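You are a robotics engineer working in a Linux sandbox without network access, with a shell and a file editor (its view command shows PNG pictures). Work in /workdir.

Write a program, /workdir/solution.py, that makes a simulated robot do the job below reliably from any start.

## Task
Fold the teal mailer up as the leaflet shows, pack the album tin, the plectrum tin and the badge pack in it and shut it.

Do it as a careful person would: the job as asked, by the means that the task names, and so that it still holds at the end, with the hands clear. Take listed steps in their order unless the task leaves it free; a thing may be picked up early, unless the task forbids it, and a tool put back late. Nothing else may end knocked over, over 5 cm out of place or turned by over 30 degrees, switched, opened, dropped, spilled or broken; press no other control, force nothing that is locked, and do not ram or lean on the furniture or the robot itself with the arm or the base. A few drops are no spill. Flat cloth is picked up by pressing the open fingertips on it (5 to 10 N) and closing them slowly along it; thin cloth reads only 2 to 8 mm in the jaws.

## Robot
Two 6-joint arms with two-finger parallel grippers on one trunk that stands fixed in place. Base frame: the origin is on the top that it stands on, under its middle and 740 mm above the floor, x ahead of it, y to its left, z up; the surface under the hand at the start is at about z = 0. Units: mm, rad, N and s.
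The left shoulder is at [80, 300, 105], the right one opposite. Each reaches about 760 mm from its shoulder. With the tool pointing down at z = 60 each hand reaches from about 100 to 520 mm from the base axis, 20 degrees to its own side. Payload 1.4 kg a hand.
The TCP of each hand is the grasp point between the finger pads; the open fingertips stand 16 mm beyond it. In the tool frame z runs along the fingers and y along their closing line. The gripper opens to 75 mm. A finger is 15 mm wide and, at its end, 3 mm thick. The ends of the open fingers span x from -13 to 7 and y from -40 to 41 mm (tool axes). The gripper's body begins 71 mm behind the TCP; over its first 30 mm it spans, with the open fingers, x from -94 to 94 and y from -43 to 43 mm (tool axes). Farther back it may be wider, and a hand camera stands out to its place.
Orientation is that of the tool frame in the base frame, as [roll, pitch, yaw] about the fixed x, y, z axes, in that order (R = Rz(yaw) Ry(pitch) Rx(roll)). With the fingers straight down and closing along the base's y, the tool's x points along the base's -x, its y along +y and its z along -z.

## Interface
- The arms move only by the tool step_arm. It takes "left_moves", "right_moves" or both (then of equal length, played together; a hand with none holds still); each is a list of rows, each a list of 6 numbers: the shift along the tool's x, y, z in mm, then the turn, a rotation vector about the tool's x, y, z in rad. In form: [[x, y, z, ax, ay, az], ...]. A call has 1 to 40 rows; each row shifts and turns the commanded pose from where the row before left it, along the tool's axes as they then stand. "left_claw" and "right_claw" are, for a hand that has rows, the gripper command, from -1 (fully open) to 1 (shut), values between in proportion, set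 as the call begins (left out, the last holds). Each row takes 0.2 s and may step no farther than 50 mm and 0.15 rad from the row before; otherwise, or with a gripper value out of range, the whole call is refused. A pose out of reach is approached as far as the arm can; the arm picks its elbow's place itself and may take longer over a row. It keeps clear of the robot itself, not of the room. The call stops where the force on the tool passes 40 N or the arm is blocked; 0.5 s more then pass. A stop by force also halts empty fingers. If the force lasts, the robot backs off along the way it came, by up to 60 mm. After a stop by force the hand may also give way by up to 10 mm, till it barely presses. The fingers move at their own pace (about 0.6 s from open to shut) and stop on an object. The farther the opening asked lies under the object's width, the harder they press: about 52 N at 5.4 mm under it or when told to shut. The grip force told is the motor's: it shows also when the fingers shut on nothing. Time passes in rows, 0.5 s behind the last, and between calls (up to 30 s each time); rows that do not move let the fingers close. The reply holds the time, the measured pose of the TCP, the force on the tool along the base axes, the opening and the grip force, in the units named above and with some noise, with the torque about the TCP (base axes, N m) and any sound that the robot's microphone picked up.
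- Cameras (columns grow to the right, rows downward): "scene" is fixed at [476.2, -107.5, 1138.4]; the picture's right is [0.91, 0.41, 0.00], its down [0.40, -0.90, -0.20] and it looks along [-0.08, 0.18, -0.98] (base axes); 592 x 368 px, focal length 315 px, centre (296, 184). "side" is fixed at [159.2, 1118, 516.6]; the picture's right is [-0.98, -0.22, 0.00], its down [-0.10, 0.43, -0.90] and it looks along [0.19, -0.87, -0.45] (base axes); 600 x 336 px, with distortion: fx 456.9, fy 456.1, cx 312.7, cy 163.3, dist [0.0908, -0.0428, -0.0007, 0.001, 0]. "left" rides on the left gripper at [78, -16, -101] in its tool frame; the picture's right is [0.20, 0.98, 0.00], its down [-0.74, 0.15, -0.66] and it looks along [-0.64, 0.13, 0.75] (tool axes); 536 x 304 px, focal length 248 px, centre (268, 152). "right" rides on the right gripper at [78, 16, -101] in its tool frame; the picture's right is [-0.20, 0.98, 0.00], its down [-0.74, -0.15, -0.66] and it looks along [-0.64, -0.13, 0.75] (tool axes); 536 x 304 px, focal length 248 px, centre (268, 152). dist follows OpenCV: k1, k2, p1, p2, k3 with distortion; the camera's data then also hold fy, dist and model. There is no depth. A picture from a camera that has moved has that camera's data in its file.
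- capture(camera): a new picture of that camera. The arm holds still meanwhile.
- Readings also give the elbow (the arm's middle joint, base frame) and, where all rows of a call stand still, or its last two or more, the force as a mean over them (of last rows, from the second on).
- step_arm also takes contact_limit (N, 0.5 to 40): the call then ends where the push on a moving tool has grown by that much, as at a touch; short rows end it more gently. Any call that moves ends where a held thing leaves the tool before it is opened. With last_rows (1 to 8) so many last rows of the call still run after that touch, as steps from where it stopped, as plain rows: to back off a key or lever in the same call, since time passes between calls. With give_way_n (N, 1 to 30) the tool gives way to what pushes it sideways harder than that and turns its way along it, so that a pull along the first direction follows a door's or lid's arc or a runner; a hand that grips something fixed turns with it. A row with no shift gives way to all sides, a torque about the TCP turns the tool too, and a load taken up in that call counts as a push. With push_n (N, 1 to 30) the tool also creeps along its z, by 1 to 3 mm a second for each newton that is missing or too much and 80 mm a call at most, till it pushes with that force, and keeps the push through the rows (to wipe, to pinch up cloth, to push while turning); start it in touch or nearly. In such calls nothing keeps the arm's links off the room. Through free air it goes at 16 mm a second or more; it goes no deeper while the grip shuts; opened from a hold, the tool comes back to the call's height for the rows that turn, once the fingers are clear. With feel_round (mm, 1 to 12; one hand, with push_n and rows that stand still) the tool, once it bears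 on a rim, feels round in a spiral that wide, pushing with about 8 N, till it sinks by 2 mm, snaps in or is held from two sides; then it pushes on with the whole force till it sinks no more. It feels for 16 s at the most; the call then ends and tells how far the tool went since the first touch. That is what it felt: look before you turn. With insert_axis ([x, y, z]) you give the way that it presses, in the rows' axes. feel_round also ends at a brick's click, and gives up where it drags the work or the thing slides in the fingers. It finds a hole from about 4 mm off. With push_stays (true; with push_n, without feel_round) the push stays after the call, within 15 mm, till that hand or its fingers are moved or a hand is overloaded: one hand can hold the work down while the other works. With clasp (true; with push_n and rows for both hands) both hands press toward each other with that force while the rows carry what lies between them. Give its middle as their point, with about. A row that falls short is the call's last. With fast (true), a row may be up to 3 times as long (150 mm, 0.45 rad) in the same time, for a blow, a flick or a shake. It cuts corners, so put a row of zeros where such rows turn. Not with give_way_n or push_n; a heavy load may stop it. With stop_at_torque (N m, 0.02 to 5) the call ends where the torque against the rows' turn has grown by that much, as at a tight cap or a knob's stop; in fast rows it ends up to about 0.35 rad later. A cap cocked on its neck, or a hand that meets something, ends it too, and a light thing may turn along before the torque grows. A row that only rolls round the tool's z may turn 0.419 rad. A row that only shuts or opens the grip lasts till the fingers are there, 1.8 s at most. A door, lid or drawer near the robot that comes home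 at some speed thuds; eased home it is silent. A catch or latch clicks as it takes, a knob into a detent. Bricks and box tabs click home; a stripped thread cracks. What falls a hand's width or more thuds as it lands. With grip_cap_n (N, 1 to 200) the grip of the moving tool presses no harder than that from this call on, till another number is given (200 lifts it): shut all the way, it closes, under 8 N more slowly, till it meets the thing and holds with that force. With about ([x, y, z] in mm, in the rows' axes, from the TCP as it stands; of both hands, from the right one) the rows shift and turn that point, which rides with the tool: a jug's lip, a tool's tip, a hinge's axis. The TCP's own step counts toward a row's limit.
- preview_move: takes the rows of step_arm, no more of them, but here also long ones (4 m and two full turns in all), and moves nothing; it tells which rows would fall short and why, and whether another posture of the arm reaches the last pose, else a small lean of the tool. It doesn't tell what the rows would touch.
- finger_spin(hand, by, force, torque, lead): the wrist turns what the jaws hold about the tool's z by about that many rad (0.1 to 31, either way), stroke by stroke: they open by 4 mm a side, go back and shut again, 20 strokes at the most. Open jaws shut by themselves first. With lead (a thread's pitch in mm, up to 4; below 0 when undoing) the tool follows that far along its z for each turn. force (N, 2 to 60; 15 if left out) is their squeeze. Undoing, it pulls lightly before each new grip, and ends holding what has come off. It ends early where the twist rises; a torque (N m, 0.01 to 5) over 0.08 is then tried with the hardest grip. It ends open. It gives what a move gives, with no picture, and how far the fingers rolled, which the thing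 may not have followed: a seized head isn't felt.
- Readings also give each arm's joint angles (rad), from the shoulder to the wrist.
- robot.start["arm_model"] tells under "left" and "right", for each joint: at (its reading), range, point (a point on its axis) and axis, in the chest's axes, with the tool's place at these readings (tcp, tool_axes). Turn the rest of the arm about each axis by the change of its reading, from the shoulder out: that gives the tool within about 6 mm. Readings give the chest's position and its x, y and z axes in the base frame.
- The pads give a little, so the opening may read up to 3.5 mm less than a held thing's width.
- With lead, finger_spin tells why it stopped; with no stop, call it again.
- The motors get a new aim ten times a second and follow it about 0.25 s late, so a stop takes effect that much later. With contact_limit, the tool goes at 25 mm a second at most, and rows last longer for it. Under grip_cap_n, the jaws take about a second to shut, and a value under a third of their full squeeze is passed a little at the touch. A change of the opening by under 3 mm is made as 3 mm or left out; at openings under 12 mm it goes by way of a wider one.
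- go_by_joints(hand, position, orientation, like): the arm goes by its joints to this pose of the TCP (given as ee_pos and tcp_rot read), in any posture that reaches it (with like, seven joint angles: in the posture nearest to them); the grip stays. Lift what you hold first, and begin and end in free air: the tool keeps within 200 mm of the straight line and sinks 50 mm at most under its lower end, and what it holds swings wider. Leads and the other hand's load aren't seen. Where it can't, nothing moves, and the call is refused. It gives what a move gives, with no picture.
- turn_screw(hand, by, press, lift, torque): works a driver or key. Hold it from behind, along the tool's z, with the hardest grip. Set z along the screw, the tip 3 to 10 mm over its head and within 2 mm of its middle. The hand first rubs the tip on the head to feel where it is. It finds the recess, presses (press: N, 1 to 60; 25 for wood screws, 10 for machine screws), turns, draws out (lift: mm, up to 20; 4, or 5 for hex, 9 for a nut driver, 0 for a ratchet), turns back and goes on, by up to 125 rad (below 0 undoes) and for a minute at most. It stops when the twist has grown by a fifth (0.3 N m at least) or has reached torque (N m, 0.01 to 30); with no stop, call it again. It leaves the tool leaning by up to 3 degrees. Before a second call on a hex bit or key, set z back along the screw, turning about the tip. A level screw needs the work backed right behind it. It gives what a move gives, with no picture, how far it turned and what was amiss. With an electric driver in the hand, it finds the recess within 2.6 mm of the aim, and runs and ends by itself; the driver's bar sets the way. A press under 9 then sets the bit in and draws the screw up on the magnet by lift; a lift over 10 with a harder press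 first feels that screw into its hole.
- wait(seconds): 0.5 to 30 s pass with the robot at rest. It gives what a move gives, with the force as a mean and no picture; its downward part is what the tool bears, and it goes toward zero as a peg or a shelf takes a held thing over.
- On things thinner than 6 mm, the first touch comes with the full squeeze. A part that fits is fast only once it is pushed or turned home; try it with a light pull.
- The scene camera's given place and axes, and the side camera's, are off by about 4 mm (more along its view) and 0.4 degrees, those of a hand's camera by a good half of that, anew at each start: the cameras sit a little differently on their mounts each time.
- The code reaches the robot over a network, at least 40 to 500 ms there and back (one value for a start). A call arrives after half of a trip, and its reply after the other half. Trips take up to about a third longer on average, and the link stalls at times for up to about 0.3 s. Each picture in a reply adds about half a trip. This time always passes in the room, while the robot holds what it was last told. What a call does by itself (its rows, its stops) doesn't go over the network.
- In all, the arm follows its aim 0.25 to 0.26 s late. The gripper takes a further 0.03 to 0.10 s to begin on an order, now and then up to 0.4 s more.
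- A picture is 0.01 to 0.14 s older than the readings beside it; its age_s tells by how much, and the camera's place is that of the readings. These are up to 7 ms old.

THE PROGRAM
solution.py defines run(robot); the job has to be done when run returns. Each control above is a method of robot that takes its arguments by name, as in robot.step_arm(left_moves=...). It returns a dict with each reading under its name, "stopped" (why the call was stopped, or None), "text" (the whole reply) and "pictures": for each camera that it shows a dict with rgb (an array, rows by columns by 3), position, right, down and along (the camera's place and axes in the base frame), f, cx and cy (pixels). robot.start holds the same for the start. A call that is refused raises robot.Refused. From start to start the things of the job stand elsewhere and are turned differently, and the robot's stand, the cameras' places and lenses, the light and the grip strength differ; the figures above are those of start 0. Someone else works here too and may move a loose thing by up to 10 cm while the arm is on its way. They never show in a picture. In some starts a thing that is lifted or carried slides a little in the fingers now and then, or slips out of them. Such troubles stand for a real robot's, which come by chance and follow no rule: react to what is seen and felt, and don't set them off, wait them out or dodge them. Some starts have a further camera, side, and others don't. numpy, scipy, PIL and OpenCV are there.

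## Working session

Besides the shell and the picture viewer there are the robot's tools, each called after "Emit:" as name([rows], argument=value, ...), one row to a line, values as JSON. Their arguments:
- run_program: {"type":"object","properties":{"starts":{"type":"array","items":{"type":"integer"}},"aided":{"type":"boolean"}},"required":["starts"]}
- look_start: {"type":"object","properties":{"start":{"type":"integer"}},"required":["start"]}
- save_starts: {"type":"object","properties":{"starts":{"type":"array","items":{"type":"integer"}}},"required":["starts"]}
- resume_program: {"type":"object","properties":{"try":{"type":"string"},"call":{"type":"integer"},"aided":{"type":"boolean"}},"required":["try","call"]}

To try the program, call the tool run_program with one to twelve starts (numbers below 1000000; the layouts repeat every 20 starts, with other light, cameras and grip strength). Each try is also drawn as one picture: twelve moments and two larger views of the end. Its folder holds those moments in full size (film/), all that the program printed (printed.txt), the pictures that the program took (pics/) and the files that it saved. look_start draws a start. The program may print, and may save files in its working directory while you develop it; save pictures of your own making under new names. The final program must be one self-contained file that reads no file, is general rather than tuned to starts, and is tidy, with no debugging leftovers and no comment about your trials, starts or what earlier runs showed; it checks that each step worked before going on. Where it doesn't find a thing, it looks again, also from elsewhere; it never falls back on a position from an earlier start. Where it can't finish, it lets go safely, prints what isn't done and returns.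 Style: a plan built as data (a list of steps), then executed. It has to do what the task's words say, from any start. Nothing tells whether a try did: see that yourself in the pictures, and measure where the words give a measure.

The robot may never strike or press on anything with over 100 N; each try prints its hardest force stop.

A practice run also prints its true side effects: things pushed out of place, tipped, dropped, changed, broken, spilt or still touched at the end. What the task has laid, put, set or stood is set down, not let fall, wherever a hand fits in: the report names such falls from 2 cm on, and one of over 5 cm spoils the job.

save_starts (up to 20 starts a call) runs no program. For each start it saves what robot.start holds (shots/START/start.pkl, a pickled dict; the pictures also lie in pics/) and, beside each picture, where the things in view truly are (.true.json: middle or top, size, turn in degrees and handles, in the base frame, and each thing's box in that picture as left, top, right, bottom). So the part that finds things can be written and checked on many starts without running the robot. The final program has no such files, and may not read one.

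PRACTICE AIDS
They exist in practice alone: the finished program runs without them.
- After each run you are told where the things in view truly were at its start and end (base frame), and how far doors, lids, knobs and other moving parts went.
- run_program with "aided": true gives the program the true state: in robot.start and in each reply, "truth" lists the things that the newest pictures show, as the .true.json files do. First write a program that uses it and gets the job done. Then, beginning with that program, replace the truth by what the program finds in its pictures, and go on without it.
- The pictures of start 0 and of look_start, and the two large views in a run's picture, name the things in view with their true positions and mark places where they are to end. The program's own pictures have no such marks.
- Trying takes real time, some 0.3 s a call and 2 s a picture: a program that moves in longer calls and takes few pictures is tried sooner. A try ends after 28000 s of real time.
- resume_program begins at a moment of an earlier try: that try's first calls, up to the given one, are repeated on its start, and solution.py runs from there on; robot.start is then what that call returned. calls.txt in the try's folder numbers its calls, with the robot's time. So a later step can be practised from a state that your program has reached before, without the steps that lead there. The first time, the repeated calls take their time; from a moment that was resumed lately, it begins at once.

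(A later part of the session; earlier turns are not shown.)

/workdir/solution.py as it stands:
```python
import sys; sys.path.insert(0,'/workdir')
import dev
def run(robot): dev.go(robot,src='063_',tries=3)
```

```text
truly, at the start (base frame, mm): teal mailer middle [218.0, 58.0, 2.0], turned -3.0 degrees; album tin middle [245.0, -298.0, 8.0], turned -18.0 degrees; teal mailer inside top [218.0, 62.0, 3.0], turned -3.0 degrees; plectrum tin middle [413.0, -234.0, 8.0], turned 92.0 degrees; badge pack middle [429.0, -117.0, 8.0], turned 34.0 degrees; teal mailer right lid wing middle [342.0, 240.0, 2.0], turned to 0.0 degrees (shut 90.0, open 0.0); teal mailer right back ear middle [344.0, 145.0, 2.0], turned to 0.0 degrees (shut 90.0, open 0.0); teal mailer tuck flap middle [233.0, 337.0, 2.0], turned to -0.0 degrees (shut 90.0, open 0.0); teal mailer lid middle [228.0, 247.0, 2.0], turned to -0.0 degrees (shut 90.0, open 0.0); mailer leaflet middle [629.0, 405.0, 133.0], turned -90.0 degrees; teal mailer back wall middle [223.0, 153.0, 2.0], turned to -0.0 degrees (shut 90.0, open 0.0); teal mailer right wall top middle [392.0, 48.0, 2.0], turned to 0.0 degrees (shut 90.0, open 0.0); teal mailer right outer wall middle [352.0, 50.0, 2.0], turned to -0.0 degrees (shut 90.0, open 0.0); teal mailer right inner wall middle [431.0, 46.0, 2.0], turned to 0.0 degrees (shut 90.0, open 0.0); teal mailer right front ear middle [334.0, -43.0, 2.0], turned to -0.0 degrees (shut 90.0, open 0.0); teal mailer left lid wing middle [114.0, 253.0, 2.0], turned to 0.0 degrees (shut 90.0, open 0.0)
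truly, at the end (base frame, mm): teal mailer middle [334.0, -22.0, 2.0], turned -87.0 degrees; album tin middle [342.0, -21.0, 11.0], turned 2.0 degrees; teal mailer inside top [338.0, -22.0, 3.0], turned -87.0 degrees; plectrum tin middle [344.0, -21.0, 27.0], turned -178.0 degrees; badge pack middle [342.0, -20.0, 43.0], turned 3.0 degrees; bench video light middle [296.0, 710.0, 257.0], turned 54.0 degrees; teal mailer right wall top middle [339.0, -117.0, 75.0], turned to 81.0 degrees (shut 90.0, open 0.0); teal mailer right front ear middle [306.0, -119.0, 37.0], turned to 89.5 degrees (shut 90.0, open 0.0); teal mailer right outer wall middle [339.0, -121.0, 38.0], turned to 89.7 degrees (shut 90.0, open 0.0); teal mailer right inner wall middle [339.0, -114.0, 40.0], turned to 98.4 degrees (shut 90.0, open 0.0); teal mailer right lid wing middle [340.0, -110.0, 45.0], turned to 89.2 degrees (shut 90.0, open 0.0); teal mailer right back ear middle [371.0, -116.0, 36.0], turned to 89.5 degrees (shut 90.0, open 0.0); mailer leaflet middle [629.0, 405.0, 133.0], turned -90.0 degrees; teal mailer left wall top middle [330.0, 73.0, 75.0], turned to 80.4 degrees (shut 90.0, open 0.0); teal mailer left outer wall middle [329.0, 76.0, 38.0], turned to 89.7 degrees (shut 90.0, open 0.0); teal mailer left front ear middle [297.0, 71.0, 37.0], turned to 89.5 degrees (shut 90.0, open 0.0)
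truly, parts that move: teal mailer right lid wing turns from 90 (shut) to 0 (open) degrees: 0 at the start, 0 to 109.2 on the way, 89.2 at the end; teal mailer right back ear turns from 90 (shut) to 0 (open) degrees: 0 at the start, -66.1 to 172 on the way, 89.5 at the end; teal mailer tuck flap turns from 90 (shut) to 0 (open) degrees: -0 at the start, -0 to 130.5 on the way, 88.4 at the end; teal mailer lid turns from 90 (shut) to 0 (open) degrees: -0 at the start, -15.9 to 91.3 on the way, 91.3 at the end; teal mailer back wall turns from 90 (shut) to 0 (open) degrees: -0 at the start, -0 to 159.6 on the way, 91 at the end; teal mailer right wall top turns from 90 (shut) to 0 (open) degrees: 0 at the start, 0 to 99.2 on the way, 81 at the end; teal mailer right outer wall turns from 90 (shut) to 0 (open) degrees: -0 at the start, -0 to 90.3 on the way, 89.7 at the end; teal mailer right inner wall turns from 90 (shut) to 0 (open) degrees: 0 at the start, -0.1 to 111.3 on the way, 98.4 at the end

473 F=89 B=91 L=91 T=88 lFE=90 lBE=90 lWg=103 lO=90 lW=80 lI=99 rFE=90 rBE=90 rWg=89 rO=90 rW=81 rI=98 @334,-22,0,-87

start 235: the program ran to its end; ended at 874 s after 432 calls; force stops 0; side effects: none; picture: runs/069_start235/film.png
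truly, at the start (base frame, mm): teal mailer middle [346.0, 16.0, 2.0], turned 37.0 degrees; album tin middle [278.0, -255.0, 8.0], turned -164.0 degrees; teal mailer inside top [343.0, 20.0, 3.0], turned 37.0 degrees; plectrum tin middle [376.0, -351.0, 8.0], turned 163.0 degrees; badge pack middle [472.0, -194.0, 8.0], turned -41.0 degrees; teal mailer right lid wing middle [322.0, 236.0, 2.0], turned to 0.0 degrees (shut 90.0, open 0.0); teal mailer right back ear middle [385.0, 165.0, 2.0], turned to 0.0 degrees (shut 90.0, open 0.0); teal mailer left front ear middle [306.0, -132.0, 2.0], turned to -0.0 degrees (shut 90.0, open 0.0); teal mailer right inner wall middle [516.0, 146.0, 2.0], turned to 0.0 degrees (shut 90.0, open 0.0); teal mailer right wall top middle [485.0, 122.0, 2.0], turned to 0.0 degrees (shut 90.0, open 0.0); teal mailer right outer wall middle [453.0, 98.0, 2.0], turned to -0.0 degrees (shut 90.0, open 0.0); teal mailer lid middle [231.0, 167.0, 2.0], turned to -0.0 degrees (shut 90.0, open 0.0); teal mailer tuck flap middle [176.0, 239.0, 2.0], turned to -0.0 degrees (shut 90.0, open 0.0); teal mailer back wall middle [288.0, 93.0, 2.0], turned to -0.0 degrees (shut 90.0, open 0.0); teal mailer front wall middle [403.0, -59.0, 2.0], turned to 0.0 degrees (shut 90.0, open 0.0); teal mailer left outer wall middle [238.0, -65.0, 2.0], turned to -0.0 degrees (shut 90.0, open 0.0)
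truly, at the end (base frame, mm): teal mailer middle [314.0, -26.0, 2.0], turned -87.0 degrees; album tin middle [323.0, -26.0, 11.0], turned -177.0 degrees; plectrum tin middle [326.0, -25.0, 27.0], turned -177.0 degrees; badge pack middle [327.0, -26.0, 43.0], turned 2.0 degrees; teal mailer right wall top middle [319.0, -121.0, 75.0], turned to 79.8 degrees (shut 90.0, open 0.0); teal mailer right front ear middle [286.0, -123.0, 37.0], turned to 89.5 degrees (shut 90.0, open 0.0); teal mailer right outer wall middle [319.0, -125.0, 38.0], turned to 89.7 degrees (shut 90.0, open 0.0); teal mailer right inner wall middle [318.0, -117.0, 40.0], turned to 99.6 degrees (shut 90.0, open 0.0); teal mailer right lid wing middle [320.0, -113.0, 45.0], turned to 89.2 degrees (shut 90.0, open 0.0); teal mailer right back ear middle [350.0, -120.0, 36.0], turned to 89.5 degrees (shut 90.0, open 0.0); mailer leaflet middle [629.0, 505.0, 133.0], turned -90.0 degrees; teal mailer left wall top middle [310.0, 69.0, 75.0], turned to 80.6 degrees (shut 90.0, open 0.0); teal mailer left outer wall middle [310.0, 72.0, 38.0], turned to 89.7 degrees (shut 90.0, open 0.0); teal mailer left front ear middle [277.0, 67.0, 37.0], turned to 89.5 degrees (shut 90.0, open 0.0); teal mailer left inner wall middle [310.0, 65.0, 40.0], turned to 98.7 degrees (shut 90.0, open 0.0); teal mailer left back ear middle [342.0, 70.0, 36.0], turned to 89.5 degrees (shut 90.0, open 0.0)
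truly, parts that move: teal mailer right lid wing turns from 90 (shut) to 0 (open) degrees: 0 at the start, 0 to 109.5 on the way, 89.2 at the end; teal mailer right back ear turns from 90 (shut) to 0 (open) degrees: 0 at the start, -31.5 to 171.7 on the way, 89.5 at the end; teal mailer left front ear turns from 90 (shut) to 0 (open) degrees: -0 at the start, -42.7 to 167 on the way, 89.5 at the end; teal mailer right inner wall turns from 90 (shut) to 0 (open) degrees: 0 at the start, 0 to 111.6 on the way, 99.6 at the end; teal mailer right wall top turns from 90 (shut) to 0 (open) degrees: 0 at the start, 0 to 97 on the way, 79.8 at the end; teal mailer right outer wall turns from 90 (shut) to 0 (open) degrees: -0 at the start, -0 to 90.3 on the way, 89.7 at the end; teal mailer lid turns from 90 (shut) to 0 (open) degrees: -0 at the start, -2.2 to 91.3 on the way, 91.3 at the end; teal mailer tuck flap turns from 90 (shut) to 0 (open) degrees: -0 at the start, -0 to 122.3 on the way, 88.4 at the end

432 F=89 B=91 L=91 T=88 lFE=90 lBE=90 lWg=103 lO=90 lW=81 lI=99 rFE=90 rBE=90 rWg=89 rO=90 rW=80 rI=100 @314,-26,0,-87

start 236: the program ran to its end; ended at 887 s after 443 calls; force stops 0; side effects: none; picture: runs/069_start236/film.png
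truly, at the start (base frame, mm): teal mailer middle [371.0, 120.0, 2.0], turned 13.0 degrees; album tin middle [261.0, -226.0, 8.0], turned 121.0 degrees; teal mailer inside top [370.0, 124.0, 3.0], turned 13.0 degrees; plectrum tin middle [377.0, -272.0, 8.0], turned 107.0 degrees; badge pack middle [506.0, -113.0, 8.0], turned 86.0 degrees; teal mailer right lid wing middle [440.0, 330.0, 2.0], turned to 0.0 degrees (shut 90.0, open 0.0); teal mailer lid middle [328.0, 305.0, 2.0], turned to -0.0 degrees (shut 90.0, open 0.0); teal mailer back wall middle [349.0, 213.0, 2.0], turned to -0.0 degrees (shut 90.0, open 0.0); teal mailer right back ear middle [468.0, 239.0, 2.0], turned to 0.0 degrees (shut 90.0, open 0.0); teal mailer tuck flap middle [308.0, 393.0, 2.0], turned to -0.0 degrees (shut 90.0, open 0.0); teal mailer left lid wing middle [217.0, 279.0, 2.0], turned to 0.0 degrees (shut 90.0, open 0.0); teal mailer right outer wall middle [502.0, 150.0, 2.0], turned to -0.0 degrees (shut 90.0, open 0.0); teal mailer left back ear middle [231.0, 184.0, 2.0], turned to 0.0 degrees (shut 90.0, open 0.0); teal mailer right wall top middle [541.0, 159.0, 2.0], turned to 0.0 degrees (shut 90.0, open 0.0); teal mailer right inner wall middle [579.0, 168.0, 2.0], turned to 0.0 degrees (shut 90.0, open 0.0); teal mailer left outer wall middle [239.0, 90.0, 2.0], turned to -0.0 degrees (shut 90.0, open 0.0)
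truly, at the end (base frame, mm): teal mailer middle [330.0, -20.0, 2.0], turned -88.0 degrees; teal mailer inside top [334.0, -20.0, 3.0], turned -88.0 degrees; plectrum tin middle [339.0, -23.0, 27.0], turned -177.0 degrees; badge pack middle [340.0, -22.0, 43.0], turned 4.0 degrees; teal mailer right wall top middle [334.0, -115.0, 75.0], turned to 80.4 degrees (shut 90.0, open 0.0); teal mailer right front ear middle [301.0, -117.0, 37.0], turned to 89.5 degrees (shut 90.0, open 0.0); teal mailer right outer wall middle [334.0, -119.0, 38.0], turned to 89.7 degrees (shut 90.0, open 0.0); teal mailer right inner wall middle [334.0, -112.0, 40.0], turned to 99.0 degrees (shut 90.0, open 0.0); teal mailer right lid wing middle [335.0, -108.0, 45.0], turned to 89.2 degrees (shut 90.0, open 0.0); teal mailer right back ear middle [366.0, -114.0, 36.0], turned to 89.5 degrees (shut 90.0, open 0.0); mailer leaflet middle [629.0, 505.0, 133.0], turned -90.0 degrees; teal mailer left wall top middle [326.0, 75.0, 75.0], turned to 80.5 degrees (shut 90.0, open 0.0); teal mailer left outer wall middle [326.0, 78.0, 38.0], turned to 89.7 degrees (shut 90.0, open 0.0); teal mailer left front ear middle [293.0, 73.0, 37.0], turned to 89.5 degrees (shut 90.0, open 0.0); teal mailer left inner wall middle [326.0, 71.0, 40.0], turned to 98.8 degrees (shut 90.0, open 0.0); teal mailer left back ear middle [358.0, 76.0, 36.0], turned to 89.5 degrees (shut 90.0, open 0.0)
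truly, parts that move: teal mailer right lid wing turns from 90 (shut) to 0 (open) degrees: 0 at the start, 0 to 105.1 on the way, 89.2 at the end; teal mailer lid turns from 90 (shut) to 0 (open) degrees: -0 at the start, -2.8 to 91.3 on the way, 91.3 at the end; teal mailer back wall turns from 90 (shut) to 0 (open) degrees: -0 at the start, -0 to 154.2 on the way, 91 at the end; teal mailer right back ear turns from 90 (shut) to 0 (open) degrees: 0 at the start, -46.9 to 171.7 on the way, 89.5 at the end; teal mailer tuck flap turns from 90 (shut) to 0 (open) degrees: -0 at the start, -0 to 125.3 on the way, 88.4 at the end; teal mailer left lid wing turns from 90 (shut) to 0 (open) degrees: 0 at the start, -6.1 to 172 on the way, 103.1 at the end; teal mailer right outer wall turns from 90 (shut) to 0 (open) degrees: -0 at the start, -0.1 to 90.3 on the way, 89.7 at the end; teal mailer left back ear turns from 90 (shut) to 0 (open) degrees: 0 at the start, -46.9 to 172 on the way, 89.5 at the end

443 F=89 B=91 L=91 T=88 lFE=90 lBE=90 lWg=103 lO=90 lW=80 lI=99 rFE=90 rBE=90 rWg=89 rO=90 rW=80 rI=99 @330,-20,0,-88

start 239: the program ran to its end; ended at 1051 s after 491 calls; force stops 0; side effects: none; picture: runs/069_start239/film.png
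truly, at the start (base frame, mm): teal mailer middle [268.0, 130.0, 2.0], turned -114.0 degrees; album tin middle [531.0, -295.0, 8.0], turned -3.0 degrees; teal mailer inside top [271.0, 128.0, 3.0], turned -114.0 degrees; plectrum tin middle [295.0, -163.0, 8.0], turned -131.0 degrees; badge pack middle [494.0, -134.0, 8.0], turned -35.0 degrees; teal mailer left inner wall middle [355.0, 325.0, 2.0], turned to 0.0 degrees (shut 90.0, open 0.0); teal mailer left wall top middle [339.0, 290.0, 2.0], turned to 0.0 degrees (shut 90.0, open 0.0); teal mailer left outer wall middle [323.0, 253.0, 2.0], turned to -0.0 degrees (shut 90.0, open 0.0); teal mailer left back ear middle [403.0, 202.0, 2.0], turned to 0.0 degrees (shut 90.0, open 0.0); teal mailer left lid wing middle [487.0, 157.0, 2.0], turned to 0.0 degrees (shut 90.0, open 0.0); teal mailer left front ear middle [232.0, 279.0, 2.0], turned to -0.0 degrees (shut 90.0, open 0.0); teal mailer back wall middle [355.0, 91.0, 2.0], turned to -0.0 degrees (shut 90.0, open 0.0); teal mailer lid middle [441.0, 53.0, 2.0], turned to -0.0 degrees (shut 90.0, open 0.0); teal mailer front wall middle [181.0, 169.0, 2.0], turned to -0.0 degrees (shut 90.0, open 0.0); teal mailer right lid wing middle [394.0, -52.0, 2.0], turned to 0.0 degrees (shut 90.0, open 0.0); mailer leaflet middle [629.0, 505.0, 133.0], turned -90.0 degrees
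truly, at the end (base frame, mm): teal mailer middle [331.0, -28.0, 2.0], turned -86.0 degrees; album tin middle [339.0, -29.0, 11.0], turned 4.0 degrees; teal mailer inside top [335.0, -28.0, 3.0], turned -86.0 degrees; plectrum tin middle [336.0, -28.0, 27.0], turned -175.0 degrees; badge pack middle [337.0, -27.0, 43.0], turned 4.0 degrees; teal mailer right wall top middle [337.0, -123.0, 75.0], turned to 80.0 degrees (shut 90.0, open 0.0); teal mailer right front ear middle [304.0, -125.0, 37.0], turned to 89.5 degrees (shut 90.0, open 0.0); teal mailer right outer wall middle [337.0, -126.0, 38.0], turned to 89.7 degrees (shut 90.0, open 0.0); teal mailer right inner wall middle [336.0, -119.0, 40.0], turned to 99.3 degrees (shut 90.0, open 0.0); teal mailer right lid wing middle [338.0, -115.0, 45.0], turned to 89.2 degrees (shut 90.0, open 0.0); teal mailer right back ear middle [368.0, -121.0, 36.0], turned to 89.5 degrees (shut 90.0, open 0.0); mailer leaflet middle [629.0, 505.0, 133.0], turned -90.0 degrees; teal mailer left wall top middle [325.0, 67.0, 75.0], turned to 80.2 degrees (shut 90.0, open 0.0); teal mailer left outer wall middle [324.0, 70.0, 38.0], turned to 89.7 degrees (shut 90.0, open 0.0); teal mailer left front ear middle [292.0, 65.0, 37.0], turned to 89.5 degrees (shut 90.0, open 0.0); teal mailer left inner wall middle [325.0, 63.0, 40.0], turned to 99.2 degrees (shut 90.0, open 0.0)
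truly, parts that move: teal mailer left inner wall turns from 90 (shut) to 0 (open) degrees: 0 at the start, 0 to 107.3 on the way, 99.2 at the end; teal mailer left wall top turns from 90 (shut) to 0 (open) degrees: 0 at the start, 0 to 98.2 on the way, 80.2 at the end; teal mailer left outer wall turns from 90 (shut) to 0 (open) degrees: -0 at the start, -2.3 to 90.3 on the way, 89.7 at the end; teal mailer left back ear turns from 90 (shut) to 0 (open) degrees: 0 at the start, -68.7 to 140 on the way, 89.5 at the end; teal mailer left lid wing turns from 90 (shut) to 0 (open) degrees: 0 at the start, -3.1 to 172 on the way, 103.2 at the end; teal mailer left front ear turns from 90 (shut) to 0 (open) degrees: -0 at the start, -35.1 to 168.2 on the way, 89.5 at the end; teal mailer back wall turns from 90 (shut) to 0 (open) degrees: -0 at the start, -0 to 160.3 on the way, 91 at the end; teal mailer lid turns from 90 (shut) to 0 (open) degrees: -0 at the start, -16 to 91.3 on the way, 91.3 at the end

491 F=89 B=91 L=91 T=88 lFE=90 lBE=90 lWg=103 lO=90 lW=80 lI=99 rFE=90 rBE=90 rWg=89 rO=90 rW=80 rI=99 @331,-28,0,-86
```

```bash
cd /workdir; ls; grep -H '!!\|leant\|stopped in row.*force' runs/069*/log.txt | cut -c1-260; diff -r src tmp/src_069 && echo same; wc core.py solution.py
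```

```text
L
P
V
__pycache__
build.py
core.py
dbg.py
dev.py
geo.py
kin.py
lib.py
model.py
ops.py
pics
runs
shots
solution.py
src
start0
tmp
tools.py
runs/069_start224/log.txt:127 stroke  l[-160,175,1] e[19,73,2] F[-2,-1,0] r[181,-28,1] e[-29,-118,1] F[3,4,0]  @282,-91,0,-28 stops so far: 1, the hardest at 40 N stopped in row 9 (right hand): the force on the tool passed its limit at 40 N (the readings are f
runs/069_start227/log.txt:85 stroke  l[138,16,2] e[69,102,3] F[-1,-1,1] r[-197,74,5] e[4,-30,4] F[-1,2,2]  @349,-75,0,75 stops so far: 1, the hardest at 40 N stopped in row 12 (left hand): the force on the tool passed its limit at 40 N (the readings are from a
runs/069_start229/log.txt:177 !! Trying to fold up the back wall: the right hand finds no free way.
runs/069_start238/log.txt:74 stroke  l[72,-112,6] e[63,13,4] F[-3,2,1] r[33,261,-0] e[-116,23,1] F[-1,-0,1]  @387,2,0,145 stops so far: 1, the hardest at 40 N stopped in row 9 (right hand): the force on the tool passed its limit at 40 N (the readings are from 
runs/069_start239/log.txt:263 sweep_finger  l[-152,-1,107] e[-2,-1,-3] F[2,-5,-2] B=98 L=-2 lBE=-2 lWg=2 lO=-2 rO=4 @324,-6,9,-86 the right forearm leant on something, up to 7 N
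same
  2060  13028 102362 core.py
     3      8    102 solution.py
  2063  13036 102464 total
```

```bash
cd /workdir; cat src/g_plan.py; cat solution.py
```

```text
# ---------------------------------------------------------------- the plan

PLAN = [
    ('find the mailer', find_mailer),
    ('line the cameras up', calibrate, 3),
    ('find the far edge of the table', survey),
    ('lay the things aside', clear_table),
    ('slide the mailer into place', slide),
    ('line the cameras up there', calibrate, 4),
    ('lift the edge of the tuck flap', lift_tuck),
    ('fold up the front wall', fold_front),
    ('fold up the back wall', fold_back),
    ('turn the box', turn_box),
    ('fold in the left back ear', fold_ear, 'left', 'back ear'),
    ('fold in the left front ear', fold_ear, 'left', 'front ear'),
    ('fold in the right back ear', fold_ear, 'right', 'back ear'),
    ('fold in the right front ear', fold_ear, 'right', 'front ear'),
    ('roll the right wall', fold_side, 'right'),
    ('roll the left wall', fold_side, 'left'),
    ('pack the album tin', pack, 'album tin'),
    ('pack the plectrum tin', pack, 'plectrum tin'),
    ('pack the badge pack', pack, 'badge pack'),
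    ('fold the left wing', fold_left_wing),
    ('fold the right wing', fold_right_wing),
    ('tuck the flap in', tuck_in),
    ('shut the lid', shut_lid),
    ('take the hands away', clear_hands),
]
TRIES = 3


def recover(rig):
    """Frees the hands after a mishap, in two rounds, since one may be in the other's way.
    The left one keeps the lid, which it could not take hold of again."""
    for hand, own in [*rig.hands.items()] * 2:
        if own.item and not holds(rig, own.item.name):
            own.item = None
        if own.pinch != 'wing':
            with contextlib.suppress(Trouble):
                if own.pinch:
                    let_go(rig, hand)
                rig.back_out(hand)
                if own.item:
                    put_in_row(rig)
                rig.go_home(hand)
    require(not rig.hands['right'].item, 'the right hand cannot put down what it holds')


def perform(rig, what, action, *arguments):
    """Tries a step a few times; a thing that slips out of the fingers is taken up again more often than that."""
    spent = 0
    while spent < TRIES:
        try:
            if spent:
                recover(rig)
            action(rig, *arguments)
            return True
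        except Exception as trouble:
            print(f'Trying to {what}: {trouble}.')
            spent += .25 if isinstance(trouble, Slip) else 1
    return False


def run(robot):
    rig = Rig(robot)
    for index, step in enumerate(PLAN):
        if not perform(rig, *step):
            perform(rig, 'let go', recover)
            perform(rig, *PLAN[-1])
            print('Not done:', '; '.join(what for what, *_ in PLAN[index:-1]))
            return
    print('The mailer is folded, packed and shut.')
import sys; sys.path.insert(0,'/workdir')
import dev
def run(robot): dev.go(robot,src='063_',tries=3)
```

```bash
cd /workdir; ./L 069_start229 165 195 | cut -c1-260; echo; ./L 069_start239 255 270 | cut -c1-260
```

```text
166   LOOK right d[-1,-3,-0.1] F:80/81(34,39/47) lFE:-16/-23(0,5/8?) rFE:1/-23(0,0/0?)
169   LOOK right d[-1,-3,-0.1] lFE:-23/-23(22,25/31) rFE:-24/-23(5,5/6?)
172   LOOK right d[-2,-3,-0.1] lFE:-23/-23(22,26/31) rFE:-11/-23(0,0/0?)
175   LOOK right d[-1,-3,-0.1] rFE:-23/-23(12,12/14)
177 let_go  l[-24,19,61] e[2,2,-2] F[-5,2,-2] 
177 ## fold up the back wall t=277 F=81 T=19 lFE=-23 rFE=-23 @348,-94,0,-4 15:39
177 !! Trying to fold up the back wall: the right hand finds no free way.
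182 approach>travel  r[-162,14,37] e[-2,-1,-3] F[1,3,2] w0.0/41 
184   LOOK right d[-2,-3,-0.1]
185 hold_down  r[-165,15,0] e[-5,0,-3] F[-1,2,19] 
185    TIGHT left {'table': 4, 'tuck': 31} [323. 258.  45.]
186 approach>travel  l[-48,343,37] e[0,3,2] F[0,-1,2] w0.0/41 
188   LOOK left d[-3,-2,0.0]
189 fold_back  l[-44,238,8] e[4,6,-1] F[5,7,-1] B=4 L=7 T=40 @347,-97,0,-5
190 fold_back  l[-51,35,183] e[-3,3,1] F[-4,3,-2] B=91 L=9 T=20
191 fold_back  l[-48,51,83] e[0,-12,21] F[-1,1,4] B=93 L=2
192 fold_back  l[-50,17,50] e[-1,0,8] F[-2,3,3] B=128
193 fold_back  l[-52,7,28] e[-4,0,1] F[-2,8,20] GAP-11 NEAR:lcam-rpalm4 B=148 lBE=-24 rBE=-24
194 fold_back  l[-54,7,21] e[-6,2,-2] F[0,5,23] GAP-9 NEAR:lcam-rpalm3 F=77 B=151 L=0 lBE=-36 rBE=-36
195 fold_back  l[-47,163,86] e[1,3,1] F[2,0,-2] NEAR:lcam-rpalm4 B=88 lBE=-17

255   LOOK left d[-11,-1,-0.6] F:80/76(0,0/0?) B:97/92(0,0/0?)
258   LOOK left d[-10,0,-0.6] F:75/75(69,69/73) B:92/92(35,36/37)
258 ## fold in the left back ear t=539 F=75 B=92 L=-2 T=17 lFE=-20 lBE=-35 rFE=-20 rBE=-35 @329,-18,0,-89 15:47
259 approach>travel  l[-188,115,62] e[-3,0,-3] F[1,0,3] w0.0/42 
261   LOOK left d[-10,0,-0.7]
262 sweep_finger  l[-63,80,38] e[-7,16,13] F[-9,-2,6] NEAR:lpalm-leaf5 B=122 L=-6 lFE=-19 lBE=2 lWg=-3 @339,-37,0,-94
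263 sweep_finger  l[-152,-1,107] e[-2,-1,-3] F[2,-5,-2] B=98 L=-2 lBE=-2 lWg=2 lO=-2 rO=4 @324,-6,9,-86 the right forearm leant on something, up to 7 N
265   MISFIT left d[-6,-12,-3.7] B:92/96(1,1/31?) lBE:83/-2(0,0/0?) rFE:-21/-10 ~B ~L ~lWg
265   MISFIT left d[-10,2,-1.7] B:92/96(0,0/32?) lBE:83/-2(0,0/0?) rFE:-21/-10 ~F ~B ~L ~lFE ~lWg
268   LOOK left d[-5,-5,-2.9] F:74/74(30,30/48) B:97/96(54,61/87) L:-2/-2(36,43/59) lFE:-22/-19(0,0/6?) lBE:-1/-2(7,7/17?) lWg:7/2(3,3/17?)
```

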